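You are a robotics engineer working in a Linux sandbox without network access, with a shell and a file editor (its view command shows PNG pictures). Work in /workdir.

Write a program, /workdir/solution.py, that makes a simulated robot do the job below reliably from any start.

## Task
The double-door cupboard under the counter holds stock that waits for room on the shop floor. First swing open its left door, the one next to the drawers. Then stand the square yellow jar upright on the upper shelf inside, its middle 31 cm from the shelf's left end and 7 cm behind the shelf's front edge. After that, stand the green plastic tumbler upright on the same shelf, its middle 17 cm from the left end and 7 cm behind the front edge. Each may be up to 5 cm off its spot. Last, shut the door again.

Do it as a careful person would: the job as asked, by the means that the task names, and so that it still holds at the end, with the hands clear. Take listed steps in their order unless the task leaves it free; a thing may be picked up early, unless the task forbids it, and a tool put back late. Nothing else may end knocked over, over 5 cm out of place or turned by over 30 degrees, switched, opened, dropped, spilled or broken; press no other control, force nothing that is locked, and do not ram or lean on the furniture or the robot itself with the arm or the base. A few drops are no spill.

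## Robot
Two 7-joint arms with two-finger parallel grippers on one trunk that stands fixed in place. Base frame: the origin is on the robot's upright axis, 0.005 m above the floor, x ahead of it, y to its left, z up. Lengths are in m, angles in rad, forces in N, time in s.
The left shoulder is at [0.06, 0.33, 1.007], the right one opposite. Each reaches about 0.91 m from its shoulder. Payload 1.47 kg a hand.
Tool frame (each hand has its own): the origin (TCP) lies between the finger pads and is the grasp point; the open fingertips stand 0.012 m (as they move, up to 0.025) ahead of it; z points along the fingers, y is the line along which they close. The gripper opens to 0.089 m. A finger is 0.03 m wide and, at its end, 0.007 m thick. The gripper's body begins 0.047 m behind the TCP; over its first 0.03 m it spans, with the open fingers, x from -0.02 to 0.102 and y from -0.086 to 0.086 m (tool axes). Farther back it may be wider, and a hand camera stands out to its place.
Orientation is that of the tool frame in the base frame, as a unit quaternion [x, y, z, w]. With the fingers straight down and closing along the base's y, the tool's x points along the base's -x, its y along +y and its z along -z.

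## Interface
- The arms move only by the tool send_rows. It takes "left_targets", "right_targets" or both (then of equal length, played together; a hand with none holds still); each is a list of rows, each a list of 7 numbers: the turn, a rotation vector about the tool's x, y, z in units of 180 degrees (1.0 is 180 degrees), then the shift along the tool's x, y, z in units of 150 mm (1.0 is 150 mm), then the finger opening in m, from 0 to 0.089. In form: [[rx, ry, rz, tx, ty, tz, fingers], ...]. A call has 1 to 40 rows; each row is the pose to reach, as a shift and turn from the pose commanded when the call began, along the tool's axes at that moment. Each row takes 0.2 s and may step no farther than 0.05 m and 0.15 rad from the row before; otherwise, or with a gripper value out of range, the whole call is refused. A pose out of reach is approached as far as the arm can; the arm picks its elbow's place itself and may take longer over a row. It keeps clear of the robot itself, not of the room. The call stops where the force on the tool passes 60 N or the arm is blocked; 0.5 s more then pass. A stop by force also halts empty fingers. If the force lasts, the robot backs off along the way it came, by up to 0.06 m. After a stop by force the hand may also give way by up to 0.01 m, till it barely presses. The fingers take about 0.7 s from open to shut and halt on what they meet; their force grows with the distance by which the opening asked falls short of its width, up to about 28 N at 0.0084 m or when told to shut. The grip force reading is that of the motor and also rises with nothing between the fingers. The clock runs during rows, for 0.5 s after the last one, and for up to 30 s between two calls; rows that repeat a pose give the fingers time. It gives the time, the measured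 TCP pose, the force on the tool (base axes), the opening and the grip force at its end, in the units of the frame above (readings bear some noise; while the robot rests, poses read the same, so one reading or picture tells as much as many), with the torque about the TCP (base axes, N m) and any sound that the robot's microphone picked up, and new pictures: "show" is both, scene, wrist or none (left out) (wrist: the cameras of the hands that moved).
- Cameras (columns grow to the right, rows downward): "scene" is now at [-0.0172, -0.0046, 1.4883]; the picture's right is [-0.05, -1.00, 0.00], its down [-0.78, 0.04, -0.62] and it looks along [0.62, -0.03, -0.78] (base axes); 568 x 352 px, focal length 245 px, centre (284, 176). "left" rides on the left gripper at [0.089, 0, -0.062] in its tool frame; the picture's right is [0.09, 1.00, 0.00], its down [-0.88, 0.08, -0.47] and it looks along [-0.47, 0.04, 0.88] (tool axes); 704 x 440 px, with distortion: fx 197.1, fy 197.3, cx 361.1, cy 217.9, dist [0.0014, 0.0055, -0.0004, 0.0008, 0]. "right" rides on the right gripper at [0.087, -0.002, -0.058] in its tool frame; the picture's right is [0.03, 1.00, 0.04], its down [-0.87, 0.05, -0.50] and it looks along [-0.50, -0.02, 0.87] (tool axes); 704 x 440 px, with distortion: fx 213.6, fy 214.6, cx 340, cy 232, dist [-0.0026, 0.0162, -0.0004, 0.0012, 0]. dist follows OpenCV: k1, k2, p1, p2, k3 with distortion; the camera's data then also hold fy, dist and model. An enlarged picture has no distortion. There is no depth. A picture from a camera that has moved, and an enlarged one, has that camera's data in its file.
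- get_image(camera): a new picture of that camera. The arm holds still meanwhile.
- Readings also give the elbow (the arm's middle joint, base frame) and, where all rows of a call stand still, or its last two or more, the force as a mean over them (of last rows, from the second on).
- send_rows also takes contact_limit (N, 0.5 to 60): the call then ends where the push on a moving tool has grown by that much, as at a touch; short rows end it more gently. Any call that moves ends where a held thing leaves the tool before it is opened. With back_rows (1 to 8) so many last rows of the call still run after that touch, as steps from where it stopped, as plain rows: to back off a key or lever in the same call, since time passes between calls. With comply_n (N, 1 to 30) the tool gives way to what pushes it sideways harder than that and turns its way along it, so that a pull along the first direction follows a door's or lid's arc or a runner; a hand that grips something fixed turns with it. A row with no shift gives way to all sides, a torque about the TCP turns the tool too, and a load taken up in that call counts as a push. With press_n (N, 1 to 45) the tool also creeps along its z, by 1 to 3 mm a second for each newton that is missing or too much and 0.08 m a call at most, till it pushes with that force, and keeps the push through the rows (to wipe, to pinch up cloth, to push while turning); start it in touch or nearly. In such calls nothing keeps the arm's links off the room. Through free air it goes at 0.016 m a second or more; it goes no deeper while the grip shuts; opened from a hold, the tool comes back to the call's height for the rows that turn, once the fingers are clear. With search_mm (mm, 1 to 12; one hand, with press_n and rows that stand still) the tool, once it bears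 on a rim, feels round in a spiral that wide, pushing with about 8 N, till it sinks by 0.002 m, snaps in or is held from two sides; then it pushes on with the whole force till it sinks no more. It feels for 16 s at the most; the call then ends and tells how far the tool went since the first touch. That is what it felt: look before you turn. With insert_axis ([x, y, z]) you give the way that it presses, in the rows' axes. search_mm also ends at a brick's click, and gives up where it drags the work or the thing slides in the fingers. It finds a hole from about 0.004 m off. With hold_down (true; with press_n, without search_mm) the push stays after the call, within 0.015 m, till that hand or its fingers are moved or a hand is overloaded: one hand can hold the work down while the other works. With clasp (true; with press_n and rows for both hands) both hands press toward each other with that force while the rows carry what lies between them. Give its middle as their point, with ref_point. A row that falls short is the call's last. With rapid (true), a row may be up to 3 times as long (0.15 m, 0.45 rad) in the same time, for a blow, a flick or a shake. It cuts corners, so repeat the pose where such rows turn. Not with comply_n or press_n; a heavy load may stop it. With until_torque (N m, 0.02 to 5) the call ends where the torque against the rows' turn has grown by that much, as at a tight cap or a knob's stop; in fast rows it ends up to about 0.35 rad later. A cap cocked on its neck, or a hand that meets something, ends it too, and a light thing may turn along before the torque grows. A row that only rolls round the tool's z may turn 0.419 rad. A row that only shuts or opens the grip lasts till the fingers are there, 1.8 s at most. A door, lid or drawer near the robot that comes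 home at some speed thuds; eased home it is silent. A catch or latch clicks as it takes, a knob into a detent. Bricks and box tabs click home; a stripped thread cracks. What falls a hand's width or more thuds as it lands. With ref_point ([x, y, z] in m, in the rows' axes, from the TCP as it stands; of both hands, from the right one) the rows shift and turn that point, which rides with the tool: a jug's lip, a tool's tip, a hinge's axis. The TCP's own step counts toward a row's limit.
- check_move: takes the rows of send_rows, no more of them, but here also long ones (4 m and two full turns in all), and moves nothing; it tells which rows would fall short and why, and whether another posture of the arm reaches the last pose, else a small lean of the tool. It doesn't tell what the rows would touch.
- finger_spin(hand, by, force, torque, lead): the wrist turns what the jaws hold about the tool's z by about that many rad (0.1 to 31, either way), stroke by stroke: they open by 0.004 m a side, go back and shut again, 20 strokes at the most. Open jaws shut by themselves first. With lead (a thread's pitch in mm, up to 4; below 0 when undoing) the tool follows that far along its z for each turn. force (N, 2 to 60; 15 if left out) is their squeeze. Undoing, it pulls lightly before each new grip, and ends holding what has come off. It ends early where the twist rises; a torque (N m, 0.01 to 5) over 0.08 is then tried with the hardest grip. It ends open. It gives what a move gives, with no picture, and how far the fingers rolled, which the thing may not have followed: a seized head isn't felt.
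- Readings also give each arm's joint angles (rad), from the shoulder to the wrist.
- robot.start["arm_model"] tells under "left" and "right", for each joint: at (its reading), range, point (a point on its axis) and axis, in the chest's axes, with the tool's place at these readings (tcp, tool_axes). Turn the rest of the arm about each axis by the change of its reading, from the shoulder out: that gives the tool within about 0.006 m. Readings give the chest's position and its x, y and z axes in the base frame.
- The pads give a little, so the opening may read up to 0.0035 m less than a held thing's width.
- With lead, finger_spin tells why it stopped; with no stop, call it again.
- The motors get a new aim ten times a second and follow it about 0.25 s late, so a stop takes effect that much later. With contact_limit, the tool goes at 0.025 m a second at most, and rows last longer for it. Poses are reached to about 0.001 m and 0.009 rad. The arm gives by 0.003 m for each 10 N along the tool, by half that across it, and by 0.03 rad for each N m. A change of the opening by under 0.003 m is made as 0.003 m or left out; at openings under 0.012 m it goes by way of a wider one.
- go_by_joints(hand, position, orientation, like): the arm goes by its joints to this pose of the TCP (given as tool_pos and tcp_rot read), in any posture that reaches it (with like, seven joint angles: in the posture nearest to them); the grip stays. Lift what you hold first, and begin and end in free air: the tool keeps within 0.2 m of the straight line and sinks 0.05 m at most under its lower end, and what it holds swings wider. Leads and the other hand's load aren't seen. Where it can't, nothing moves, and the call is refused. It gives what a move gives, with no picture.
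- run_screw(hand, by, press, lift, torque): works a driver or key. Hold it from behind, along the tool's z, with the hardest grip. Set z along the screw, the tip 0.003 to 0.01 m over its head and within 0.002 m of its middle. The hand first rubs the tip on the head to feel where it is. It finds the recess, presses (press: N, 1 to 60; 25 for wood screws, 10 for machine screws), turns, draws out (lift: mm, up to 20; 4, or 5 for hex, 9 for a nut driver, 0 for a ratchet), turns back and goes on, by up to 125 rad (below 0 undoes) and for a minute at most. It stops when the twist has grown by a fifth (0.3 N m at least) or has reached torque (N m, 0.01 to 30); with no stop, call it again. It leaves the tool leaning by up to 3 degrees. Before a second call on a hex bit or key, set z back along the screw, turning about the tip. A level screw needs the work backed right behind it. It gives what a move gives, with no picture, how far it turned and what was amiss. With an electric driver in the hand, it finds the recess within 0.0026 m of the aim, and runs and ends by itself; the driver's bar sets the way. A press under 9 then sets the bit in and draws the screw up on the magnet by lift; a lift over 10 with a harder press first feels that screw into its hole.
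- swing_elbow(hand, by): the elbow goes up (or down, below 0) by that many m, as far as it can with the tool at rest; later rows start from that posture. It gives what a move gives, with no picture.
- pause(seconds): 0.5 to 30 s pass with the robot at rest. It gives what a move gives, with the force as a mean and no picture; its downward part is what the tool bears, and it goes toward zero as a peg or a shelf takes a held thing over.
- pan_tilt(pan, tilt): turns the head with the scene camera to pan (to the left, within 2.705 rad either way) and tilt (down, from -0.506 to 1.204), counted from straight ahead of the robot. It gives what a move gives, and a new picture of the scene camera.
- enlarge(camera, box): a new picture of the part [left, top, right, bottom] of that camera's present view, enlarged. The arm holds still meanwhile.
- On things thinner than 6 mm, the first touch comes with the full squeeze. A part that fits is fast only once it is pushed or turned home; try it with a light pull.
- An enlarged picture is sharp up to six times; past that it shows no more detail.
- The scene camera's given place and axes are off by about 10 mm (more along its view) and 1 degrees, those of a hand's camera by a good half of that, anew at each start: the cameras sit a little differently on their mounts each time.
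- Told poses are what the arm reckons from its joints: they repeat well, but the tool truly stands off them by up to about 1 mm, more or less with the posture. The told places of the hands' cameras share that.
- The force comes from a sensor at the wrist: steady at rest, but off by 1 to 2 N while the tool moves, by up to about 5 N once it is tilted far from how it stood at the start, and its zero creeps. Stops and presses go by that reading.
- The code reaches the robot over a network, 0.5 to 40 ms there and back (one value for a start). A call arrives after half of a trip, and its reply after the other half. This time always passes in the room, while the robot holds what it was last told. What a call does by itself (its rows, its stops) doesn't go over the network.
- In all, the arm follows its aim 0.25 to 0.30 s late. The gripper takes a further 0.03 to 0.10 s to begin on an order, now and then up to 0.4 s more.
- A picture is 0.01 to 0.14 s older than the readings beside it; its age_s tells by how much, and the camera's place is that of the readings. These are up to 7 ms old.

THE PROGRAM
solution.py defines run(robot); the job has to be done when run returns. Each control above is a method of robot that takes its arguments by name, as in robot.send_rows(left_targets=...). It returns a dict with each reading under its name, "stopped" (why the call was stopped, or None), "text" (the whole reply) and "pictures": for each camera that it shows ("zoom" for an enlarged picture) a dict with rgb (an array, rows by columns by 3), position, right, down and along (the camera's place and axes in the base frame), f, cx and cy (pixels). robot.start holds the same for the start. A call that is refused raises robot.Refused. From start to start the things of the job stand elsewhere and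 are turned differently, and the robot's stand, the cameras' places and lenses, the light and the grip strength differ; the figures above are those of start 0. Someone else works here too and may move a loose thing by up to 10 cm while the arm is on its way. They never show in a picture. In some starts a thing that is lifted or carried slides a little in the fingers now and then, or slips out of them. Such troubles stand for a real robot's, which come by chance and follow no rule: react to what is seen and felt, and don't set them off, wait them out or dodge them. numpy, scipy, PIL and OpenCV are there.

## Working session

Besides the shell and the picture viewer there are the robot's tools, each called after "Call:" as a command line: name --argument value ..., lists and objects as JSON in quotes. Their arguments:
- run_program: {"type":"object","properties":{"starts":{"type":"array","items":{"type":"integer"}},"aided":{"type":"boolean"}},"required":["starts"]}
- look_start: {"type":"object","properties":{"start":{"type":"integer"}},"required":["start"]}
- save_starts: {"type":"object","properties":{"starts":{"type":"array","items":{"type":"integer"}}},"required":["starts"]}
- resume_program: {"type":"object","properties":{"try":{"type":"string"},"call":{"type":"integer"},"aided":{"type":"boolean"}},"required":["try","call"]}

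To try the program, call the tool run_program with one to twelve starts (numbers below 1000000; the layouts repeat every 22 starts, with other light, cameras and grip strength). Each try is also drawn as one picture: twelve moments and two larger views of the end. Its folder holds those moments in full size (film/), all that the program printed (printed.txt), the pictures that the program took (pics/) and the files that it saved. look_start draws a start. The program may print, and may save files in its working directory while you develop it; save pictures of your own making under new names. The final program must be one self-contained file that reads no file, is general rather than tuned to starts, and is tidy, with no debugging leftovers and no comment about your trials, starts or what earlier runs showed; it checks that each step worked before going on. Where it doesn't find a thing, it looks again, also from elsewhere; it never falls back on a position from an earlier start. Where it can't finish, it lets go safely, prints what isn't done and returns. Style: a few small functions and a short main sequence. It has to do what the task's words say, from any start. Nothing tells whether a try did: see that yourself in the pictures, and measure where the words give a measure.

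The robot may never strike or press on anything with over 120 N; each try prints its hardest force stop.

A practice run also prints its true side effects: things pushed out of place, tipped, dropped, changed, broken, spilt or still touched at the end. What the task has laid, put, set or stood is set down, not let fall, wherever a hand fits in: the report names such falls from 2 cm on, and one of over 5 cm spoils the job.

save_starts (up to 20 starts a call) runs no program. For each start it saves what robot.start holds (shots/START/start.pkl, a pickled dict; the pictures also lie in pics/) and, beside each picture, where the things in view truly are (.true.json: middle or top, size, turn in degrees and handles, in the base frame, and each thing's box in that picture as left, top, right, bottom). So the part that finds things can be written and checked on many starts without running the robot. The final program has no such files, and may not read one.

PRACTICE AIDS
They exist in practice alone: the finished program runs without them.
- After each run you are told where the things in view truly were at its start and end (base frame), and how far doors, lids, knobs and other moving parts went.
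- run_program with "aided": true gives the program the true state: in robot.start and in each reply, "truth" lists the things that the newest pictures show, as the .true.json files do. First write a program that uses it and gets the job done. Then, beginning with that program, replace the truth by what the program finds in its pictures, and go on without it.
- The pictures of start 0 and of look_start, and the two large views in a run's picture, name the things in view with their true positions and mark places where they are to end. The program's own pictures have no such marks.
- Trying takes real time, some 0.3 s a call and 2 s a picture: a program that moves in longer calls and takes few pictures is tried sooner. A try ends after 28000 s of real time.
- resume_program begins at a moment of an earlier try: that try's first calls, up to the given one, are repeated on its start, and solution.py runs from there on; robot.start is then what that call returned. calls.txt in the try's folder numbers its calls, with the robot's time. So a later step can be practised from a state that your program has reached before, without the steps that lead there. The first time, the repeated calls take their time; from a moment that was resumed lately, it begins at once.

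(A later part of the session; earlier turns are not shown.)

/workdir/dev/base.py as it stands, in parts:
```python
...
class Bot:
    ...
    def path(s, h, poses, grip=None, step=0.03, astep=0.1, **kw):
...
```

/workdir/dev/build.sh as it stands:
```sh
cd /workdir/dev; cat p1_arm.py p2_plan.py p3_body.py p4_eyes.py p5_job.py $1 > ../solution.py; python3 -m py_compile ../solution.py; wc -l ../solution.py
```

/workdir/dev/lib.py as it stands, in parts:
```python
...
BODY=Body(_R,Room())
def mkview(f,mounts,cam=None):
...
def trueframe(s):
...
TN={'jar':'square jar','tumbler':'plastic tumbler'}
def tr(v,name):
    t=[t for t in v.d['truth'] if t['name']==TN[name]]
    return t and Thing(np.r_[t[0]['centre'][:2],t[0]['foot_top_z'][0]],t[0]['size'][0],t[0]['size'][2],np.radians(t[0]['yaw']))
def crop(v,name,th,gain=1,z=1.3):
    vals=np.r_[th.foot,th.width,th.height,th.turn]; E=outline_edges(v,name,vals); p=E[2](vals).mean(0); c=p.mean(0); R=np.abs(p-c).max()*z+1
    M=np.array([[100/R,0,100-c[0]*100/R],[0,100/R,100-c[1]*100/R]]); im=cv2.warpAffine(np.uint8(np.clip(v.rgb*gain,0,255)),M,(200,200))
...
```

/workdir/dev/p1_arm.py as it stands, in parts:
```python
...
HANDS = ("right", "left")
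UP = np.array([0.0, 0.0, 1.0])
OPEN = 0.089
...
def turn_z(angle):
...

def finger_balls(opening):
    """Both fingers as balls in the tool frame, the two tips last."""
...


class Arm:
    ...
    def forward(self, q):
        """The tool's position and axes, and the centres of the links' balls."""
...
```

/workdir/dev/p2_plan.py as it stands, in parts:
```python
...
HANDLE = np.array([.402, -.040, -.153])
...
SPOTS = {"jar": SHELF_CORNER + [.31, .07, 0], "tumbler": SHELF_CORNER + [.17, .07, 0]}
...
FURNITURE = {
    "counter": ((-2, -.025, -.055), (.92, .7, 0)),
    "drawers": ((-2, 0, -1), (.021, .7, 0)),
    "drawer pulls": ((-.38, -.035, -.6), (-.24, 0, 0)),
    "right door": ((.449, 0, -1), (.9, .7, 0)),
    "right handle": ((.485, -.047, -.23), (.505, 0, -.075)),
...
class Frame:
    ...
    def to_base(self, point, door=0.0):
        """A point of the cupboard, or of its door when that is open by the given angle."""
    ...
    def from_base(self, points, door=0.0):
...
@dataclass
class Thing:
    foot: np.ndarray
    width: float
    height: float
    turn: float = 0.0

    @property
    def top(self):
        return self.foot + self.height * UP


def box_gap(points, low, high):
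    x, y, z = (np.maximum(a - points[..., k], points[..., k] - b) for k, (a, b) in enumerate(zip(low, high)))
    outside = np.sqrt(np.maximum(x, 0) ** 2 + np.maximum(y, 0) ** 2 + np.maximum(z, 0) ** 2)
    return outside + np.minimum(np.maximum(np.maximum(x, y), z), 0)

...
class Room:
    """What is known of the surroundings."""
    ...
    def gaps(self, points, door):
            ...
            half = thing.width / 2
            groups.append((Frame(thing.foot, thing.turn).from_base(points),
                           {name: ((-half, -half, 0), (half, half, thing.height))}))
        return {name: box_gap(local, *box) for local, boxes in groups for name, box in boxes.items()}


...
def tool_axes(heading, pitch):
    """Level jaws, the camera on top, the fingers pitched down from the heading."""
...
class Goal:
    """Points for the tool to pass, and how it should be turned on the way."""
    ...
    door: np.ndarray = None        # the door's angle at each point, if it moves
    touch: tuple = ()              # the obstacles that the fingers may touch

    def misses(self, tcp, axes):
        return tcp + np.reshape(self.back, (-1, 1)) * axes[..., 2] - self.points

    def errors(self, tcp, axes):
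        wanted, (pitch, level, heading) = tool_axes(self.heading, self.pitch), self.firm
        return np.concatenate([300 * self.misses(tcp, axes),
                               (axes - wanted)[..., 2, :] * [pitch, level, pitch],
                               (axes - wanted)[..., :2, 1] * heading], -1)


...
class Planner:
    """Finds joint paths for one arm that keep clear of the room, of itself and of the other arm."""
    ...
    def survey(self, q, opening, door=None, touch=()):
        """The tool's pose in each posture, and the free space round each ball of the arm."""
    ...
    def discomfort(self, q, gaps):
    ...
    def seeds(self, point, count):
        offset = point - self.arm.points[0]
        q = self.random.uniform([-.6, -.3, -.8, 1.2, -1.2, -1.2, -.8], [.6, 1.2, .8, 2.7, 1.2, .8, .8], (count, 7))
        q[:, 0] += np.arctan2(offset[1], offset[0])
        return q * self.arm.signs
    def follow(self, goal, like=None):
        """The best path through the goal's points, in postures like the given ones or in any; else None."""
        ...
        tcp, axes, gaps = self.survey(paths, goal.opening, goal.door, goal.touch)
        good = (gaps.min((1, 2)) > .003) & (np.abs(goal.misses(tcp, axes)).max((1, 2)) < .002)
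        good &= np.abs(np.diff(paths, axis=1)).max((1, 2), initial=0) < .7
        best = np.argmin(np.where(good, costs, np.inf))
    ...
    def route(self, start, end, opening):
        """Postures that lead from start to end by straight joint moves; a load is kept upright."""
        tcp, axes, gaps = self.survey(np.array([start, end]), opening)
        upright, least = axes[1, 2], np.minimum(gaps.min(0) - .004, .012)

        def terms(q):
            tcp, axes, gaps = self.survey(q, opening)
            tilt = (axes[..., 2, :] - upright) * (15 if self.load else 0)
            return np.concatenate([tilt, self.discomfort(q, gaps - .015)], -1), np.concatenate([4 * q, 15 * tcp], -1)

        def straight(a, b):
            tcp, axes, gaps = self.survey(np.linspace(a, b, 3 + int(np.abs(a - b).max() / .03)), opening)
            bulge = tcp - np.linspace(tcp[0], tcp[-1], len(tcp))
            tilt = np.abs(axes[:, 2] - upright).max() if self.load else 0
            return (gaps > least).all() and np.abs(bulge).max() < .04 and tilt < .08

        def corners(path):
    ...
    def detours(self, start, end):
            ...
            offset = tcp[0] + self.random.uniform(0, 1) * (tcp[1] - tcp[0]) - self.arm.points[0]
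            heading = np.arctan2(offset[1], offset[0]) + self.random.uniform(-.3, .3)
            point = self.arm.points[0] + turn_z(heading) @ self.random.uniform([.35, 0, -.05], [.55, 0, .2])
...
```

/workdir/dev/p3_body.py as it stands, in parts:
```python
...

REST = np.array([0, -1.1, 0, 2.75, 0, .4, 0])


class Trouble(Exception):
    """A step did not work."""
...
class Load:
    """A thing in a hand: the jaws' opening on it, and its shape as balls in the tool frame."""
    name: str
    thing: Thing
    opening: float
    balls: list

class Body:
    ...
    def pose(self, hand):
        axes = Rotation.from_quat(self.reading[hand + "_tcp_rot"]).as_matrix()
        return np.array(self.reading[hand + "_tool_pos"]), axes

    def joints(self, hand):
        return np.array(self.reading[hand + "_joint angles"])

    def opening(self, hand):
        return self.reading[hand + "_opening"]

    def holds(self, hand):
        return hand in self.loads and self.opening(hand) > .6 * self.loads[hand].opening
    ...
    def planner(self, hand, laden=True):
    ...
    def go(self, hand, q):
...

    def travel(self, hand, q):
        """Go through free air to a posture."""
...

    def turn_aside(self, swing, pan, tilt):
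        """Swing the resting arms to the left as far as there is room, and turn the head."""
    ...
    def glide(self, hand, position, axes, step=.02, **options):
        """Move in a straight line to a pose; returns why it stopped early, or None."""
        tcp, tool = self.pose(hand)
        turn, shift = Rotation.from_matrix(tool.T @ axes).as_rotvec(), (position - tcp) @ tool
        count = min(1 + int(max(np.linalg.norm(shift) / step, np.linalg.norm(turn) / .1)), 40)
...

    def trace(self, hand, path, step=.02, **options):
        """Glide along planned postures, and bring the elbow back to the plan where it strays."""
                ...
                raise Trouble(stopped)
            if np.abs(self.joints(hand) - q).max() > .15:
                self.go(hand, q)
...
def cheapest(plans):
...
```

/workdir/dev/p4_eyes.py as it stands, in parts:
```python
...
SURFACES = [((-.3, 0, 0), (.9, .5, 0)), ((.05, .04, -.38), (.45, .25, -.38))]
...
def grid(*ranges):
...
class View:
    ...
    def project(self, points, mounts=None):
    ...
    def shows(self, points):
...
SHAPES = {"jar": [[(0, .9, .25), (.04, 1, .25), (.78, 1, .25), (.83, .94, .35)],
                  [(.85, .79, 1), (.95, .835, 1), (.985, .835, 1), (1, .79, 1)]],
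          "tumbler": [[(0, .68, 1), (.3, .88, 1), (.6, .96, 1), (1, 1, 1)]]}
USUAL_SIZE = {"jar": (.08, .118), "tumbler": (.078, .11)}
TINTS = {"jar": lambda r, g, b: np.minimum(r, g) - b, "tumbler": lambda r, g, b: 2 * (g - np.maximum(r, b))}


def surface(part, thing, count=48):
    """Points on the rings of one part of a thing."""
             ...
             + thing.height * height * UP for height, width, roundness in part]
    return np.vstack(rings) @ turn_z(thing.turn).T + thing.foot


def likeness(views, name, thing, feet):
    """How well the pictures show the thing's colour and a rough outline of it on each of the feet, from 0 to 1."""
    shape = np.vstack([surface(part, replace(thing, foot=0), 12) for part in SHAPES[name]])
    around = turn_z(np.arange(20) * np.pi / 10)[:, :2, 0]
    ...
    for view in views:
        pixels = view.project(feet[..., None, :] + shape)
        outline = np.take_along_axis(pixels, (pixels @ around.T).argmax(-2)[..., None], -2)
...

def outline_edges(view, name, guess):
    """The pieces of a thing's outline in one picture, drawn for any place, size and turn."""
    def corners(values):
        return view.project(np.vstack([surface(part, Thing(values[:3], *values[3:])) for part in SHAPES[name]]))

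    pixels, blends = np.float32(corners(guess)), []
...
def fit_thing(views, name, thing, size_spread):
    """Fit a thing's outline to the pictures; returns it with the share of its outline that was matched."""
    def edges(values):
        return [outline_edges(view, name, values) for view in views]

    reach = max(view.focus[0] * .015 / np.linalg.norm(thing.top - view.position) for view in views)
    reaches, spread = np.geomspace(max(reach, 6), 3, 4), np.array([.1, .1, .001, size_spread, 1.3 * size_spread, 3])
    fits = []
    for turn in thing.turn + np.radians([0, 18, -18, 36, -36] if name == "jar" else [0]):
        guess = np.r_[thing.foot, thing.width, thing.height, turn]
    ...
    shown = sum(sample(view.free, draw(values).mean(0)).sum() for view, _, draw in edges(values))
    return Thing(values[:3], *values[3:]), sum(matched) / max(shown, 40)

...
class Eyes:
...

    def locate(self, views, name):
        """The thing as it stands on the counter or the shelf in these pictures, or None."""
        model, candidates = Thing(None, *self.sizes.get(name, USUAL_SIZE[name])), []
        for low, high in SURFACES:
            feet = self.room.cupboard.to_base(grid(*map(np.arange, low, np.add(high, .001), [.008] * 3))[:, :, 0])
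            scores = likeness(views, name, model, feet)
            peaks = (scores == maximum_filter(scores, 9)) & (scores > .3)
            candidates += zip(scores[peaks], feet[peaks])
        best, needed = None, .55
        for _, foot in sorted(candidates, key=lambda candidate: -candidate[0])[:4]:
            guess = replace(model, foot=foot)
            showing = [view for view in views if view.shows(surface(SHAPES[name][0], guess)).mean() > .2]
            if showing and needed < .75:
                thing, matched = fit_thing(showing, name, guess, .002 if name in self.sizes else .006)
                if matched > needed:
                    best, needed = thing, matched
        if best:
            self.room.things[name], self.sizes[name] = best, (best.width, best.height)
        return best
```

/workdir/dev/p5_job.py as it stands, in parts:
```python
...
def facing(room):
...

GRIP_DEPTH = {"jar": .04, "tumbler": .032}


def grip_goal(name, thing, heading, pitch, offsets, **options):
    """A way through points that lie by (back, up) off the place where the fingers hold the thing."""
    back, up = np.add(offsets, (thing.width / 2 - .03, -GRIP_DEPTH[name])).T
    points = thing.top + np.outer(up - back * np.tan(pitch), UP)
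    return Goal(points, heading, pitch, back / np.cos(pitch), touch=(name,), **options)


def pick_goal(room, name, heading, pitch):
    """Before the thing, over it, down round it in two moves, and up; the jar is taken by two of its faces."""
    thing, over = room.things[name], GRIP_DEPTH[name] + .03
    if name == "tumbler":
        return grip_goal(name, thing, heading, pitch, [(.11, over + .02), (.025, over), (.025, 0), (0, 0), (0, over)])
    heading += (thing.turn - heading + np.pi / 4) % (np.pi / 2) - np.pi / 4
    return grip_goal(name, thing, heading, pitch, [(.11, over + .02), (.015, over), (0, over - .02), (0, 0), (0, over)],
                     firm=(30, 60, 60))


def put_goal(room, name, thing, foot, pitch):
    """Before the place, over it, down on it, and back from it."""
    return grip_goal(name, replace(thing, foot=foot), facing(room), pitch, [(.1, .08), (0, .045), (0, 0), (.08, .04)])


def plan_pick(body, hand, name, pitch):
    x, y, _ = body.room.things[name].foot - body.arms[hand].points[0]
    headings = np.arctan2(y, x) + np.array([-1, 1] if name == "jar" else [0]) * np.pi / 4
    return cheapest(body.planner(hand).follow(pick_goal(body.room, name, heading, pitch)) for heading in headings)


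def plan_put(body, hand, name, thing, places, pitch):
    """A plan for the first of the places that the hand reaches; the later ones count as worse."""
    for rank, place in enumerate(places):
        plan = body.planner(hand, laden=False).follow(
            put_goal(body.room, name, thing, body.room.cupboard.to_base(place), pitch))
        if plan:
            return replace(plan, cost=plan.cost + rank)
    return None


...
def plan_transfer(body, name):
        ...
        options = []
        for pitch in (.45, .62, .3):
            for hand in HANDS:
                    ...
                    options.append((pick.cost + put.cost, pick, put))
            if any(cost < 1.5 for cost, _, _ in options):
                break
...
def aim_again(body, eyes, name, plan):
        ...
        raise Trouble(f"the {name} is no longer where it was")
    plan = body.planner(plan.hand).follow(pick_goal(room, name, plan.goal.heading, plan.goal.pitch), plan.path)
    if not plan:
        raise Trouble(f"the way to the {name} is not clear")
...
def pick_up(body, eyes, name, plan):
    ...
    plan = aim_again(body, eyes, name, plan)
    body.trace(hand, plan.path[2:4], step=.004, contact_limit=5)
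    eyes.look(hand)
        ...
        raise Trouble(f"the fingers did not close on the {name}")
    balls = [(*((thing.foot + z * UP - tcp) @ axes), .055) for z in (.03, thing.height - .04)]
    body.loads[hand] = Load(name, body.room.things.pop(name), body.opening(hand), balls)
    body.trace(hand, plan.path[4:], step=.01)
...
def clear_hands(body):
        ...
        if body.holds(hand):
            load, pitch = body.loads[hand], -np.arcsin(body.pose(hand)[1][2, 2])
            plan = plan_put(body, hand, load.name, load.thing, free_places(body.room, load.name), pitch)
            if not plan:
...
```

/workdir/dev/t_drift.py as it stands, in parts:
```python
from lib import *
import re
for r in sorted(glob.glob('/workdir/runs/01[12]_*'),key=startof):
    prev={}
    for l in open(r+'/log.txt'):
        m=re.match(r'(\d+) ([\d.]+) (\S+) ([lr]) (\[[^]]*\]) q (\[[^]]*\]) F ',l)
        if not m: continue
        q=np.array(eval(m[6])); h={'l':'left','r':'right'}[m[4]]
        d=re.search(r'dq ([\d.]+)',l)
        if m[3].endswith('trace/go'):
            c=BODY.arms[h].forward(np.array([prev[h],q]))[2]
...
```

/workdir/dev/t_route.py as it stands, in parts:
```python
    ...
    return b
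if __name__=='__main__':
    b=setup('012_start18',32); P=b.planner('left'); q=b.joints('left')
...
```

```bash
cd /workdir/dev && mkdir -p bak12 && cp p?_*.py bak12/ && python3 - <<'E'
import re
def sub(f,a,b):
    s=open(f).read(); assert s.count(a)==1,(f,a,s.count(a)); open(f,'w').write(s.replace(a,b))
f='p2_plan.py'
sub(f,'''class Thing:
    foot: np.ndarray
    width: float
    height: float
    turn: float = 0.0

    @property
    def top(self):
        return self.foot + self.height * UP
''','''class Thing:
    """The jar or the tumbler; if it has a tilt, it lies with its top toward its turn."""
    foot: np.ndarray
    width: float
    height: float
    turn: float = 0.0
    tilt: float = 0.0

    @property
    def axes(self):
        return Rotation.from_euler("yz", [self.tilt, self.turn]).as_matrix()

    def on_axis(self, height):
        return self.foot + np.multiply.outer(height, self.axes[:, 2])
''')
sub(f,'''            groups.append((Frame(thing.foot, thing.turn).from_base(points),
                           {name: ((-half, -half, 0), (half, half, thing.height))}))
        return {name: box_gap(local, *box) for local, boxes in groups for name, box in boxes.items()}
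''','''            groups.append(((points - thing.foot) @ thing.axes, {name: ((-half, -half, 0), (half, half, thing.height))}))
        return {name: box_gap(local, *box) for local, boxes in groups for name, box in boxes.items()}

    def hides(self, eye, point):
        gaps = self.gaps(np.linspace(eye, point, 100), self.door)
        return any(gaps[name].min() < 0 for name in ("counter", "drawers", "right door", "door"))
''')
sub(f,'''    touch: tuple = ()              # the obstacles that the fingers may touch
''','''    touch: tuple = ()              # the obstacles that the fingers may touch
    frame: np.ndarray = None       # the axes in which heading and pitch count, if not the base's
''')
sub(f,'''        wanted, (pitch, level, heading) = tool_axes(self.heading, self.pitch), self.firm
        return np.concatenate([300 * self.misses(tcp, axes),
                               (axes - wanted)[..., 2, :] * [pitch, level, pitch],
                               (axes - wanted)[..., :2, 1] * heading], -1)
''','''        off = (axes if self.frame is None else self.frame.T @ axes) - tool_axes(self.heading, self.pitch)
        pitch, level, heading = self.firm
        return np.concatenate([300 * self.misses(tcp, axes), off[..., 2, :] * [pitch, level, pitch],
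                               off[..., :2, 1] * heading], -1)
''')
sub(f,'''        good = (gaps.min((1, 2)) > .003) & (np.abs(goal.misses(tcp, axes)).max((1, 2)) < .002)
''','''        good = gaps.min((1, 2)) > (.005 if like is None else .001)
        good &= np.abs(goal.misses(tcp, axes)).max((1, 2)) < (.002 if like is None else .003)
''')
sub(f,'''        """Postures that lead from start to end by straight joint moves; a load is kept upright."""
        tcp, axes, gaps = self.survey(np.array([start, end]), opening)
        upright, least = axes[1, 2], np.minimum(gaps.min(0) - .004, .012)

        def terms(q):
            tcp, axes, gaps = self.survey(q, opening)
            tilt = (axes[..., 2, :] - upright) * (15 if self.load else 0)
            return np.concatenate([tilt, self.discomfort(q, gaps - .015)], -1), np.concatenate([4 * q, 15 * tcp], -1)

        def straight(a, b):
            tcp, axes, gaps = self.survey(np.linspace(a, b, 3 + int(np.abs(a - b).max() / .03)), opening)
            bulge = tcp - np.linspace(tcp[0], tcp[-1], len(tcp))
            tilt = np.abs(axes[:, 2] - upright).max() if self.load else 0
            return (gaps > least).all() and np.abs(bulge).max() < .04 and tilt < .08
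''','''        """Postures that lead from start to end by straight joint moves; an upright load is kept so."""
        _, ends, gaps = self.survey(np.array([start, end]), opening)
        least = np.minimum(gaps.min(0) - .003, .006)
        upright = bool(self.load) and np.abs(ends[0, 2] - ends[1, 2]).max() < .06

        def terms(q):
            tcp, axes, gaps = self.survey(q, opening)
            tilt = 15 * upright * (axes[..., 2, :] - ends[1, 2])
            return np.concatenate([tilt, self.discomfort(q, gaps - .015)], -1), np.concatenate([4 * q, 15 * tcp], -1)

        def straight(a, b):
            tcp, axes, gaps = self.survey(np.linspace(a, b, 3 + int(np.abs(a - b).max() / .03)), opening)
            tight = gaps[[0, -1]].min() < .016 and np.linalg.norm(tcp[0] - tcp[-1]) < .12
            bulge = np.abs(tcp - np.linspace(tcp[0], tcp[-1], len(tcp))).max()
            tilt = upright * np.abs(axes[:, 2] - ends[1, 2]).max()
            needed = least if tight else np.clip(gaps[[0, -1]].min(0) - .004, least, .012)
            return (gaps > needed).all() and bulge < .04 and tilt < .08
''')
f='p4_eyes.py'
sub(f,'''USUAL_SIZE = {"jar": (.08, .118), "tumbler": (.078, .11)}
''','''USUAL_SIZE = {"jar": (.08, .118), "tumbler": (.078, .11)}
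# A thing on its side: its tilt, and the height of its foot's middle as a share of its width.
LYING = {"jar": (np.pi / 2, .5), "tumbler": (1.52, .42)}
''')
sub(f,"@ turn_z(thing.turn).T + thing.foot","@ thing.axes.T + thing.foot")
sub(f,'''def outline_edges(view, name, guess):
    """The pieces of a thing's outline in one picture, drawn for any place, size and turn."""
    def corners(values):
        return view.project(np.vstack([surface(part, Thing(values[:3], *values[3:])) for part in SHAPES[name]]))
''','''def outline_edges(view, name, guess, tilt):
    """The pieces of a thing's outline in one picture, drawn for any place, size and turn."""
    def corners(values):
        return view.project(np.vstack([surface(part, Thing(values[:3], *values[3:], tilt)) for part in SHAPES[name]]))
''')
sub(f,"outline_edges(view, name, values) for","outline_edges(view, name, values, thing.tilt) for")
sub(f,"np.linalg.norm(thing.top - view.position)","np.linalg.norm(thing.on_axis(thing.height) - view.position)")
sub(f,'''if name == "jar" else [0]):''','''if name == "jar" and not thing.tilt else [0]):''')
sub(f,"return Thing(values[:3], *values[3:]), sum","return Thing(values[:3], *values[3:], thing.tilt), sum")
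s=open(f).read()
i=s.index('    def locate(self, views, name):')
s=s[:i]+'''    def locate(self, views, name):
        """The thing as it stands or lies on the counter or the shelf in these pictures, or None."""
        width, height = self.sizes.get(name, USUAL_SIZE[name])
        tilt, lift = LYING[name]
        standing = [Thing(0 * UP, width, height)]
        lying = [Thing(lift * width * UP, width, height, turn, tilt) for turn in np.radians(range(0, 360, 30))]
        best, needed = None, .55
        for models, handicap in ((standing, 0), (lying, .1)):
            for guess in likely_places(views, self.room, name, models) if needed < .75 else []:
                showing = [view for view in views if view.shows(surface(SHAPES[name][0], guess)).mean() > .2
                           and not self.room.hides(view.position, guess.on_axis(height / 2))]
                if showing:
                    thing, matched = fit_thing(showing, name, guess, .002 if name in self.sizes else .006)
                    if matched - handicap > needed:
                        best, needed = thing, matched - handicap
        if best:
            self.room.things[name], self.sizes[name] = best, (best.width, best.height)
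        return best
'''
s=s.replace('''def outline_edges(''','''def likely_places(views, room, name, models):
    """The models moved to those few places on the counter and the shelf where they best suit the pictures."""
    found = []
    for low, high in SURFACES:
        places = room.cupboard.to_base(grid(*map(np.arange, low, np.add(high, .001), [.008] * 3))[:, :, 0])
        for model in models:
            scores = likeness(views, name, model, places)
            peaks = (scores == maximum_filter(scores, 9)) & (scores > .3)
            found += zip(scores[peaks], [replace(model, foot=model.foot + place) for place in places[peaks]])
    return [thing for _, thing in sorted(found, key=lambda pair: -pair[0])[:5]]


def outline_edges(''')
s=s.replace("def likeness(views, name, thing, feet):","def likeness(views, name, model, places):").replace("on each of the feet","at each of the places").replace("surface(part, replace(thing, foot=0), 12)","surface(part, model, 12)").replace("view.project(feet[..., None, :] + shape)","view.project(places[..., None, :] + shape)")
open(f,'w').write(s)
s=open('lib.py').read()
s=s.replace("outline_edges(v,name,vals)","outline_edges(v,name,vals,th.tilt)")
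s+='''
import re
def calib(run):
    l=[l for l in open(run+'/log.txt') if 'refine_cupboard (True' in l][-1].replace('np.float64','').replace('array','')
    o=eval(re.search(r'origin=\\((\\[[^]]*\\])',l)[1]); t=eval(re.search(r'turn=(\\([^)]*\\))',l)[1]); m=eval(re.search(r'\\), (\\[[^]]*\\])\\)',l)[1])
    return Frame(np.array(o),t),np.reshape(m,(3,6))
def eyes_for(run):
    e=Eyes(BODY); e.room.cupboard,e.mounts[:]=calib(run); e.room.things={}; return e
'''
open('lib.py','w').write(s)
E
cat > t6.py <<'E'
from lib import *
import lib
run='/workdir/runs/012_start18'; e=eyes_for(run); e.room.door=1.05
F=lib.fit_thing
def ft(*a):
    r=F(*a); print('    ',r[0].foot,round(np.degrees(r[0].turn)),r[0].tilt,'q%.2f'%r[1]); return r
lib.fit_thing=ft
ims=[]
for ns in ([103,104,105],[103],[104],[105],[109,110,111],[118,119,120]):
    vs=[mkview(glob.glob(run+'/v%03d*'%n)[0],e.mounts) for n in ns]; e.sizes={'tumbler':(.077,.118)}
    t=time.time(); th=e.locate(vs,'tumbler'); print(ns,th and th.on_axis(th.height/2),th,time.time()-t)
    if th: ims+=[crop(v,'tumbler',th) for v in vs]
save(ims,cols=6)
E
python3 t6.py
```

```text
     [0.74  0.259 0.902] 78 0.0 q0.25
     [0.728 0.17  0.934] 83 1.52 q0.89
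     [0.736 0.293 0.935] 269 1.52 q0.67
     [0.752 0.29  0.934] 254 1.52 q0.52
     [0.728 0.169 0.934] 83 1.52 q0.91
     [0.729 0.171 0.934] 83 1.52 q0.91
[103, 104, 105] [0.735 0.228 0.937] Thing(foot=array([0.728, 0.169, 0.934]), width=np.float64(0.0749029374631232), height=np.float64(0.1177099930593606), turn=np.float64(1.4415575748545129), tilt=1.52) 8.361764430999756
     [0.739 0.259 0.902] 3 0.0 q0.67
     [0.725 0.169 0.934] 80 1.52 q0.98
     [0.739 0.291 0.934] 268 1.52 q0.85
     [0.739 0.291 0.934] 268 1.52 q0.85
     [0.725 0.169 0.934] 81 1.52 q0.98
     [0.726 0.169 0.934] 81 1.52 q0.98
[103] [0.735 0.227 0.937] Thing(foot=array([0.725, 0.169, 0.934]), width=np.float64(0.07626285149601135), height=np.float64(0.11755020240036017), turn=np.float64(1.4036561129022787), tilt=1.52) 2.807406187057495
     [0.74  0.2   0.902] -12 0.0 q0.31
     [0.756 0.308 0.902] -1 0.0 q0.31
     [0.726 0.164 0.934] 82 1.52 q1.00
     [0.737 0.3   0.934] 268 1.52 q0.58
     [0.75  0.311 0.934] 259 1.52 q0.47
     [0.719 0.169 0.934] 56 1.52 q0.35
     [0.728 0.308 0.934] 310 1.52 q0.37
[104] [0.733 0.223 0.937] Thing(foot=array([0.726, 0.164, 0.934]), width=np.float64(0.07581427689483981), height=np.float64(0.1177211972284285), turn=np.float64(1.4364793164333105), tilt=1.52) 2.704824924468994
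     [0.668 0.26  0.902] 8 0.0 q0.35
     [0.744 0.254 0.902] -34 0.0 q0.23
     [0.728 0.173 0.934] 83 1.52 q1.00
     [0.762 0.282 0.934] 242 1.52 q0.62
     [0.738 0.293 0.934] 269 1.52 q0.62
     [0.728 0.173 0.934] 83 1.52 q1.00
     [0.745 0.178 0.934] 123 1.52 q0.28
[105] [0.735 0.231 0.937] Thing(foot=array([0.728, 0.173, 0.934]), width=np.float64(0.07590489620354182), height=np.float64(0.117585790506851), turn=np.float64(1.4439778553003324), tilt=1.52) 2.7218236923217773
     [0.745 0.268 0.902] -52 0.0 q0.32
     [0.658 0.232 0.902] 43 0.0 q0.27
     [0.728 0.172 0.934] 84 1.52 q0.85
     [0.761 0.292 0.934] 245 1.52 q0.59
     [0.74  0.293 0.934] 267 1.52 q0.59
     [0.728 0.172 0.934] 84 1.52 q0.84
     [0.73  0.171 0.934] 86 1.52 q0.75
[109, 110, 111] [0.734 0.23  0.937] Thing(foot=array([0.728, 0.172, 0.934]), width=np.float64(0.0757372643821096), height=np.float64(0.11740458253930709), turn=np.float64(1.4640851618168482), tilt=1.52) 8.139747381210327
     [0.728 0.204 0.902] 30 0.0 q0.31
     [0.729 0.172 0.933] 83 1.52 q0.94
     [0.738 0.297 0.934] 269 1.52 q0.69
     [0.749 0.296 0.934] 257 1.52 q0.57
     [0.729 0.172 0.933] 83 1.52 q0.94
     [0.73  0.172 0.934] 83 1.52 q0.94
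[118, 119, 120] [0.737 0.23  0.936] Thing(foot=array([0.729, 0.172, 0.933]), width=np.float64(0.07540528716537268), height=np.float64(0.11806328932384184), turn=np.float64(1.4490303908430735), tilt=1.52) 8.309404373168945
```

View /workdir/dev/m.png

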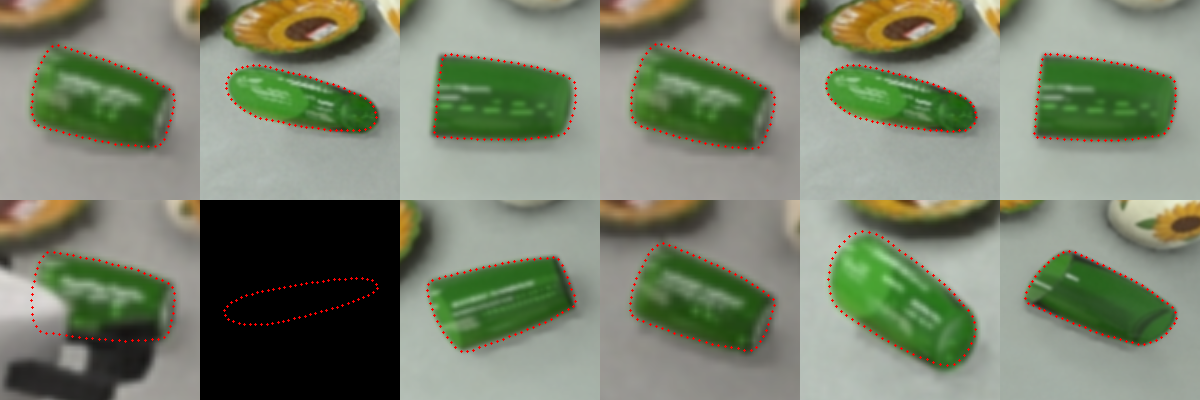

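```bash
cd /workdir/dev && cat > ed.py <<'E'
def sub(f,a,b):
    s=open(f).read(); assert s.count(a)==1,(f,a,s.count(a)); open(f,'w').write(s.replace(a,b))
def between(f,a,b,new):
    s=open(f).read(); i=s.index(a); j=s.index(b,i) if b else len(s); open(f,'w').write(s[:i]+new+s[j:])
E
python3 - <<'E'
from ed import *
sub('p4_eyes.py','(1.52, .42)','(1.52, .4)')
f='p3_body.py'
sub(f,'''REST = np.array([0, -1.1, 0, 2.75, 0, .4, 0])
''','''REST = np.array([0, -1.1, 0, 2.75, 0, .4, 0])
GIVE = .00025  # m that the arm yields for each newton
''')
sub(f,'''    """A thing in a hand: the jaws' opening on it, and its shape as balls in the tool frame."""
    name: str
    thing: Thing
    opening: float
''','''    """A thing in a hand: the fingers' pitch and opening on it, and its shape as balls in the tool frame."""
    name: str
    thing: Thing
    pitch: float
    opening: float
''')
between(f,'    def travel(','    def turn_aside','''    def travel(self, hand, q, replans=2):
        """Go through free air to a posture; a load is carried slowly."""
        if self.strays(hand, q) < .03:
            return
        route = self.planner(hand).route(self.joints(hand), q, self.opening(hand))
        if route is None:
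            raise Trouble(f"there is no clear way for the {hand} arm")
        for corner in route:
            if self.holds(hand):
                self.trace(hand, np.linspace(self.joints(hand), corner, 2 + int(self.strays(hand, corner) / .25))[1:])
            else:
                self.go(hand, corner)
            if replans and self.strays(hand, corner) > .3 and corner is not route[-1]:
                return self.travel(hand, q, replans - 1)

''')
sub(f,'''    def holds(self, hand):''','''    def strays(self, hand, q):
        return np.abs(self.joints(hand) - q).max()

    def holds(self, hand):''')
sub(f,'''        tcp, tool = self.pose(hand)
        turn, shift =''','''        (tcp, tool), force = self.pose(hand), np.array(self.reading[hand + "_contact_force"])
        if np.linalg.norm(force[:2]) > 6:
            tcp = tcp - GIVE * force
        turn, shift =''')
sub(f,"def trace(self, hand, path, step=.02, **options):","def trace(self, hand, path, step=.02, slack=.15, **options):")
sub(f,"if np.abs(self.joints(hand) - q).max() > .15:","if self.strays(hand, q) > slack:")

f='p5_job.py'
between(f,'GRIP_DEPTH =','def plan_put(','''GRIP_DEPTH = {"jar": .04, "tumbler": .032}
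PITCHES = (.45, .62, .3, .1, .85, -.15, -.4)


def grip_goal(name, thing, heading, pitch, offsets):
    """A way through points that lie by (back, up) off the place where the fingers hold the thing.

    All of it counts in the thing's own axes. The jar is held by two of its faces, the tumbler from any side.
    """
    back, up = np.add(offsets, (thing.width / 2 - .03, thing.height - GRIP_DEPTH[name])).T
    return Goal(thing.on_axis(up - back * np.tan(pitch)), heading, pitch, back / np.cos(pitch),
                touch=(name,), frame=thing.axes)


def pick_goal(room, name, heading, pitch):
    """Before the thing, over it, down round it in two moves, and up; the jar is taken by two of its faces."""
    thing, over = room.things[name], GRIP_DEPTH[name] + .03
    heading -= thing.turn
    if thing.tilt:
        heading, offsets = 0, [(.13, .01), (.07, .01), (.035, 0), (0, 0), (.07, 0)]
    elif name == "jar":
        heading = np.round(heading / (np.pi / 2)) * np.pi / 2
        offsets = [(.11, over + .02), (.015, over), (0, over - .02), (0, 0), (0, over)]
    else:
        offsets = [(.11, over + .02), (.025, over), (.025, 0), (0, 0), (0, over)]
    goal = grip_goal(name, thing, heading, pitch, offsets)
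    return replace(goal, firm=(30, 60, 60)) if name == "jar" else goal


def put_goal(room, name, thing, foot, pitch):
    """Before the place, over it, down on it, and back from it."""
    standing = Thing(foot, thing.width, thing.height, facing(room))
    return grip_goal(name, standing, 0, pitch, [(.1, .08), (0, .045), (0, 0), (.08, .04)])


def plan_pick(body, hand, name, pitch):
    thing = body.room.things[name]
    sides = np.array([-1, 1] if name == "jar" and not thing.tilt else [0]) * np.pi / 4
    return cheapest(body.planner(hand).follow(pick_goal(body.room, name, heading, pitch))
                    for heading in bearing(thing.foot - body.arms[hand].points[0]) + sides)


''')
sub(f,'''    """A way through points that lie by (back, up) off the place where the fingers hold the thing.

    All of it counts in the thing's own axes. The jar is held by two of its faces, the tumbler from any side.
    """''','''    """A way through points that lie by (back, up) off the place where the thing is held, all in its own axes."""''')
sub(f,"for pitch in (.45, .62, .3):","for rank, pitch in enumerate(PITCHES):")
sub(f,"if any(cost < 1.5 for cost, _, _ in options):","if any(cost < 1.5 or rank > 1 for cost, _, _ in options):")
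sub(f,'''    plan = body.planner(plan.hand).follow(pick_goal(room, name, plan.goal.heading, plan.goal.pitch), plan.path)
''','''    goal = pick_goal(room, name, before.turn + plan.goal.heading, plan.goal.pitch)
    plan = body.planner(plan.hand).follow(goal, plan.path)
''')
sub(f,"step=.004, contact_limit=5)","step=.004, slack=1, contact_limit=5)")
sub(f,'''    balls = [(*((thing.foot + z * UP - tcp) @ axes), .055) for z in (.03, thing.height - .04)]
    body.loads[hand] = Load(name, body.room.things.pop(name), body.opening(hand), balls)''','''    balls = [(*((thing.on_axis(height) - tcp) @ axes), .055) for height in (.03, thing.height - .04)]
    body.loads[hand] = Load(name, body.room.things.pop(name), plan.goal.pitch, body.opening(hand), balls)''')
sub(f,'''            load, pitch = body.loads[hand], -np.arcsin(body.pose(hand)[1][2, 2])
            plan = plan_put(body, hand, load.name, load.thing, free_places(body.room, load.name), pitch)''','''            load = body.loads[hand]
            plan = plan_put(body, hand, load.name, load.thing, free_places(body.room, load.name), load.pitch)''')
sub('p1_arm.py','''def finger_balls(''','''def bearing(offset):
    return np.arctan2(offset[1], offset[0])


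def finger_balls(''')
f='p2_plan.py'
sub(f,'''        offset = point - self.arm.points[0]
        q = self.random''','''        q = self.random''')
sub(f,"q[:, 0] += np.arctan2(offset[1], offset[0])","q[:, 0] += bearing(point - self.arm.points[0])")
sub(f,"heading = np.arctan2(offset[1], offset[0]) + self","heading = bearing(offset) + self")
E
cat > dry.py <<'E'
"""kinematic dry run: perfect robot, perfect eyes"""
from lib import *
import lib
class Fake:
    class Refused(Exception): pass
    def __init__(s,start):
        s.start=pickle.load(open(f'/workdir/shots/{start}/start.pkl','rb')); s.body=None; s.n=0; s.dist=0
    def setq(s,h,q):
        t,a,_=s.body.arms[h].forward(q); s.n+=1
        return {h+'_joint angles':np.array(q),h+'_tool_pos':t[0],h+'_tcp_rot':Rotation.from_matrix(a[0]).as_quat(),'stopped':None}
    def go_by_joints(s,hand,position,like,orientation): return s.setq(hand,np.array(like))
class DBody(Body):
    width=0
    def trace(s,hand,path,*a,**k): s.reading.update(s.robot.setq(hand,path[-1]))
    def shift(s,*a,**k): return 'touch'
    def set_fingers(s,h,o): s.grip[h]=o; s.reading[h+'_opening']=o if o else s.near(h)
    def near(s,h):
        t=s.pose(h)[0]
        for th in s.room.things.values():
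            if np.linalg.norm(th.on_axis(.08)-t)<.04: return th.width
        return .011 if np.linalg.norm(s.room.cupboard.to_base(HANDLE,s.room.door)-t)<.02 else 0
class DEyes:
    def __init__(s,b): s.room=b.room
    def look(s,*a): return []
    def refine_cupboard(s,*a): pass
    def find_door(s): return s.room.door
    def locate(s,v,n): return s.room.things.get(n)
def make(s):
    r=Fake(s); b=DBody(r,Room()); r.body=b; clear_hands(b); b.room.cupboard=trueframe(s); T=truth(s)
    for n in SPOTS:
        t=T[TN[n]]; b.room.things[n]=Thing(np.r_[t['centre'][:2],t['foot_top_z'][0]],t['size'][0],t['size'][2],np.radians(t['yaw']))
    return b,DEyes(b)
def dstow(b,e,n):
    out=''
    for _ in range(3):
        pick,put=plan_transfer(b,n); th=b.room.things[n]; out+=' %s%.2f(%.1f+%.1f)'%(pick.hand[0],pick.goal.pitch,pick.cost,put.cost)
        try: pick_up(b,e,n,pick); put_down(b,put)
        except Trouble as x: raise Trouble(out+' '+str(x))
        p=b.room.cupboard.from_base(put.goal.points[2]); p[2]=0 if p[2]>0 else -.38
        y=b.pose(put.hand)[1][:,1]
        b.room.things[n]=Thing(b.room.cupboard.to_base(p),th.width,th.height,bearing(y)); b.travel(put.hand,REST)
        if on_spot(b.room,n): return out
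    raise Trouble(out+' loops')
if __name__=='__main__':
  for s in eval(sys.argv[1]):
    b,e=make(s); t=time.time(); out='%d'%s
    try:
        open_door(b,e); out+=' door %d'%np.degrees(b.room.door); clear_hands(b)
        for n in SPOTS: out+=' '+n+dstow(b,e,n)
        shut_door(b,e)
    except Trouble as x: out+=' TROUBLE %s'%x
    print(out,'%.0fs'%(time.time()-t),b.robot.n,flush=True)
E
(python3 dry.py "range(0,22,2)" > a.txt 2>&1 & python3 dry.py "range(1,22,2)" > b.txt 2>&1; wait); sort -n a.txt b.txt
```

```text
0 TROUBLE there is no clear way for the left arm 6s 16
1 door 90 jar r0.45(0.3+0.2) tumbler r0.45(0.1+0.3) 8s 68
2 door 90 jar r0.45(0.4+0.3) tumbler r0.45(0.1+0.3) 8s 69
3 door 90 TROUBLE neither hand reaches the jar 11s 23
4 door 90 jar r0.45(0.4+0.3) tumbler r0.45(0.1+0.4) 10s 81
5 door 90 jar r0.45(0.2+0.3) tumbler r0.45(0.1+0.4) 8s 71
6 door 90 jar r0.45(0.3+0.6) tumbler r0.30(0.3+1.3) 12s 67
7 door 90 jar r0.62(0.3+1.1) tumbler l0.45(0.1+0.4) 9s 67
8 door 90 jar r0.45(0.2+0.3) tumbler r0.45(0.1+0.3) 7s 67
9 door 90 jar r0.45(0.3+0.5) tumbler l0.45(0.1+1.3) 8s 67
10 door 90 jar r0.45(0.2+1.1) tumbler l0.45(0.1+1.1) 11s 74
11 door 90 jar r0.45(0.4+0.3) tumbler r0.45(0.1+0.4) 8s 68
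12 door 90 jar r0.45(0.2+0.3) tumbler r0.45(0.1+0.3) 11s 86
13 door 90 jar r0.45(0.3+0.3) tumbler r0.45(0.2+0.7) 10s 72
14 door 90 jar r0.45(0.2+0.5) tumbler l0.45(0.1+0.6) 14s 72
15 door 90 jar r0.45(0.3+0.3) tumbler r0.45(0.1+0.8) 11s 70
16 door 90 jar r0.45(0.2+0.5) tumbler l0.45(0.1+0.9) 10s 71
17 door 90 jar r0.45(0.3+0.2) tumbler r0.45(0.1+0.4) 8s 68
18 door 59 jar l0.45(0.3+0.4) tumbler l0.45(0.1+1.4) 15s 71
19 door 90 jar r0.45(0.2+0.7) tumbler r0.45(0.2+0.9) 10s 73
20 door 69 jar l0.45(0.3+0.3) tumbler l0.45(0.2+1.4) 12s 72
21 door 75 jar l0.45(0.4+0.5) tumbler l0.45(0.1+0.4) 11s 71
```

```bash
cd /workdir/dev && grep -A14 "jar',), 0.45" ../runs/009_start3/log.txt | grep -v get_image | head -14 | cut -c1-150; cat > t7.py <<'E'
from dry import *
b,e=make(3); b.room.door=np.pi/2
print(b.room.things,[b.room.cupboard.from_base(t.foot) for t in b.room.things.values()])
def why(P,q,opening,door=None,touch=()):
    tcp,axes,g=P.survey(q,opening,door,touch); return g.min(-1),g.argmin(-1)
import lib
O=lib.optimise
def spy(*a,**k):
    global last; last=O(*a,**k); return last
lib.optimise=spy
for pitch in (.45,.62,.3):
  for h in HANDS:
    P=b.planner(h); th=b.room.things['jar']
    for hd in bearing(th.foot-b.arms[h].points[0])+np.array([-1,1])*np.pi/4:
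        g=pick_goal(b.room,'jar',hd,pitch); last=None; p=P.follow(g)
        if last is None: continue
        q=last[0][last[1].argmin()]; print(pitch,h,round(g.heading+th.turn,2),p and p.cost,last[1].min().round(2),*why(P,q,OPEN,None,g.touch),np.abs(g.misses(*P.arm.forward(q)[:2])).max().round(4))
    p=plan_put(b,h,'jar',th,[SPOTS['jar']],pitch); print('  put',p and p.cost)
print(len(P.arm.link)-np.searchsorted(P.arm.link,2),P.arm.link[np.searchsorted(P.arm.link,2):])
b,e=make(0)
R=Planner.route
def route(s,a,c,o):
    r=R(s,a,c,o)
    if r is None:
        print(a,c); print(np.c_[s.arm.forward(last[0][0])[0],np.array(why(s,last[0][0],o)).T]); pickle.dump((a,c,o,s.room.door),open('r.pkl','wb'))
    return r
Planner.route=route
for i in range(3):
    b,e=make(0)
    try: open_door(b,e); print('ok')
    except Trouble as x: print(x); break
E
python3 t7.py
```

```text
    follow ('right', ('jar',), 0.45, None, 0.3) 0.2s
    follow ('right', ('jar',), 0.45, None, None) 0.3s
    follow ('left', ('jar',), 0.45, None, None) 0.0s
    follow ('right', ('jar',), 0.65, None, 0.28) 0.3s
    follow ('right', ('jar',), 0.65, None, None) 0.3s
    follow ('left', ('jar',), 0.65, None, None) 0.0s
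    follow ('right', ('jar',), 0.3, None, 0.29) 0.3s
    follow ('right', ('jar',), 0.3, None, 0.24) 0.3s
    follow ('left', ('jar',), 0.3, None, None) 0.0s
38 49.4 stow/set_fingers r [0.4242, -0.3303, 1.1902] q [0.0, -1.1, -0.0, 2.75, -0.01, 0.4, 0.0] F [-0.3, -0.3, -0.3] o 0.0887 0.0    door 90.3 s [0.68
    route ('right', 2) 0.2s
39 51.4 stow/travel/go r [0.5866, -0.4454, 1.1328] q [-0.29, -0.22, 0.3, 2.5, 0.71, -0.51, -0.47] F [-0.4, -0.3, 0.3] o 0.0887 0.1  dq 0.01   door 90.
40 53.0 stow/travel/go r [0.6144, -0.5273, 1.0606] q [-0.46, 0.5, 0.68, 1.87, 1.32, -1.26, -0.96] F [-0.2, -0.3, 0.4] o 0.0887 0.1  dq 0.02   door 90.
42 54.2 stow/trace/glide r [0.6446, -0.5758, 1.0433] q [-0.48, 0.6, 0.61, 1.74, 1.25, -1.18, -0.99] F [0.0, -0.2, 0.3] o 0.0887 0.0    door 90.3 s [0.
{'jar': Thing(foot=array([ 0.681, -0.632,  0.901]), width=0.079, height=0.121, turn=np.float64(1.1344640137963142), tilt=0.0), 'tumbler': Thing(foot=array([ 0.735, -0.416,  0.901]), width=0.082, height=0.106, turn=np.float64(2.949606435870417), tilt=0.0)} [array([0.492, 0.267, 0.   ]), array([0.294, 0.164, 0.   ])]
0.45 right -2.01 None 257.17 [0.032 0.051 0.043 0.004 0.04 ] [24 34 34 22 34] 0.0957
0.45 right -0.44 None 2.09 [ 0.066  0.001 -0.001 -0.001 -0.   ] [34 32 32 32 32] 0.0018
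  put 0.28834180424593503
  put None
0.62 right -2.01 None 223.49 [0.063 0.044 0.028 0.046 0.034] [31 35 35 34 34] 0.0527
0.62 right -0.44 None 2.31 [ 0.066  0.001 -0.002 -0.003  0.002] [34 32 30 30 32] 0.0021
  put 0.2722746053468571
  put None
0.3 right -2.01 None 185.14 [ 0.048  0.039  0.024 -0.013  0.041] [24 22 22 22 22] 0.0787
0.3 right -0.44 None 1.98 [ 0.067  0.001 -0.001 -0.001 -0.001] [34 32 32 32 32] 0.0016
  put 0.33371244963588287
  put None
23 [2 2 2 2 2 3 3 3 4 4 4 4 4 4 5 5 5 5 6 6 6 6 6]
ok
[ 1.331  0.558  0.359  2.861  0.979 -1.154  0.126] [ 0.   -1.1   0.    2.75  0.    0.4   0.  ]
[[ 0.212  0.004  0.781  0.015 17.   ]
 [ 0.208  0.     0.803  0.023 17.   ]
 [ 0.26   0.006  0.855  0.018 34.   ]
 [ 0.295  0.004  0.898  0.025 34.   ]
 [ 0.322  0.007  0.919  0.042 34.   ]
 [ 0.346  0.013  0.935  0.049 16.   ]
 [ 0.367  0.023  0.951  0.053 16.   ]
 [ 0.386  0.034  0.968  0.057 16.   ]
 [ 0.403  0.048  0.985  0.06  16.   ]
 [ 0.417  0.065  1.002  0.064 16.   ]
 [ 0.429  0.083  1.02   0.068 16.   ]
 [ 0.438  0.103  1.037  0.072 16.   ]
 [ 0.446  0.124  1.054  0.077 16.   ]
 [ 0.45   0.147  1.071  0.081 14.   ]
 [ 0.453  0.171  1.089  0.083 14.   ]
 [ 0.453  0.196  1.106  0.085 14.   ]
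 [ 0.452  0.221  1.123  0.089 14.   ]
 [ 0.448  0.248  1.14   0.093 14.   ]
 [ 0.443  0.275  1.157  0.097 14.   ]
 [ 0.435  0.302  1.174  0.103 14.   ]
 [ 0.424  0.33   1.191  0.108 14.   ]]
there is no clear way for the left arm
```

```bash
cd /workdir/dev && python3 - <<'E'
from lib import *
from collections import defaultdict
D=defaultdict(list)
for s in range(22):
    F=trueframe(s)
    for n,t in truth(s).items():
        if 'centre' in t and 'size' in t: D[n].append(np.r_[F.from_base(np.array(t['centre'])),t['size'],(t.get('yaw',0)-np.degrees(F.turn))%360])
for n,v in D.items(): v=np.array(v); print(n,len(v),'\n  ',v.min(0),'\n  ',v.max(0))
from vis import *
ims=[]
for f in sorted(glob.glob('/workdir/runs/009_start3/v0[34]*right.pkl'))[:4]:
    p=load(f); ims.append(p['rgb'].copy()); F=trueframe(3)
    lo,hi=FURNITURE['scale']; hi=(.9,.6,hi[2])
    G=grid(*zip(lo,hi)).reshape(-1,3)
    for a in G:
        for b in G:
            if (a!=b).sum()==1: cv2.polylines(ims[-1],[np.int32(project(p,F.to_base(np.linspace(a,b,20))))],False,(255,0,0))
save(ims,cols=2)
E
```

```text
square jar 22 
   [ 0.264  0.049  0.055  0.074  0.074  0.111 13.102] 
   [  0.644   0.374   0.063   0.087   0.087   0.126 356.772]
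plastic tumbler 22 
   [ 0.027  0.016  0.05   0.074  0.071  0.102 32.688] 
   [  0.366   0.297   0.059   0.086   0.082   0.119 346.944]
```

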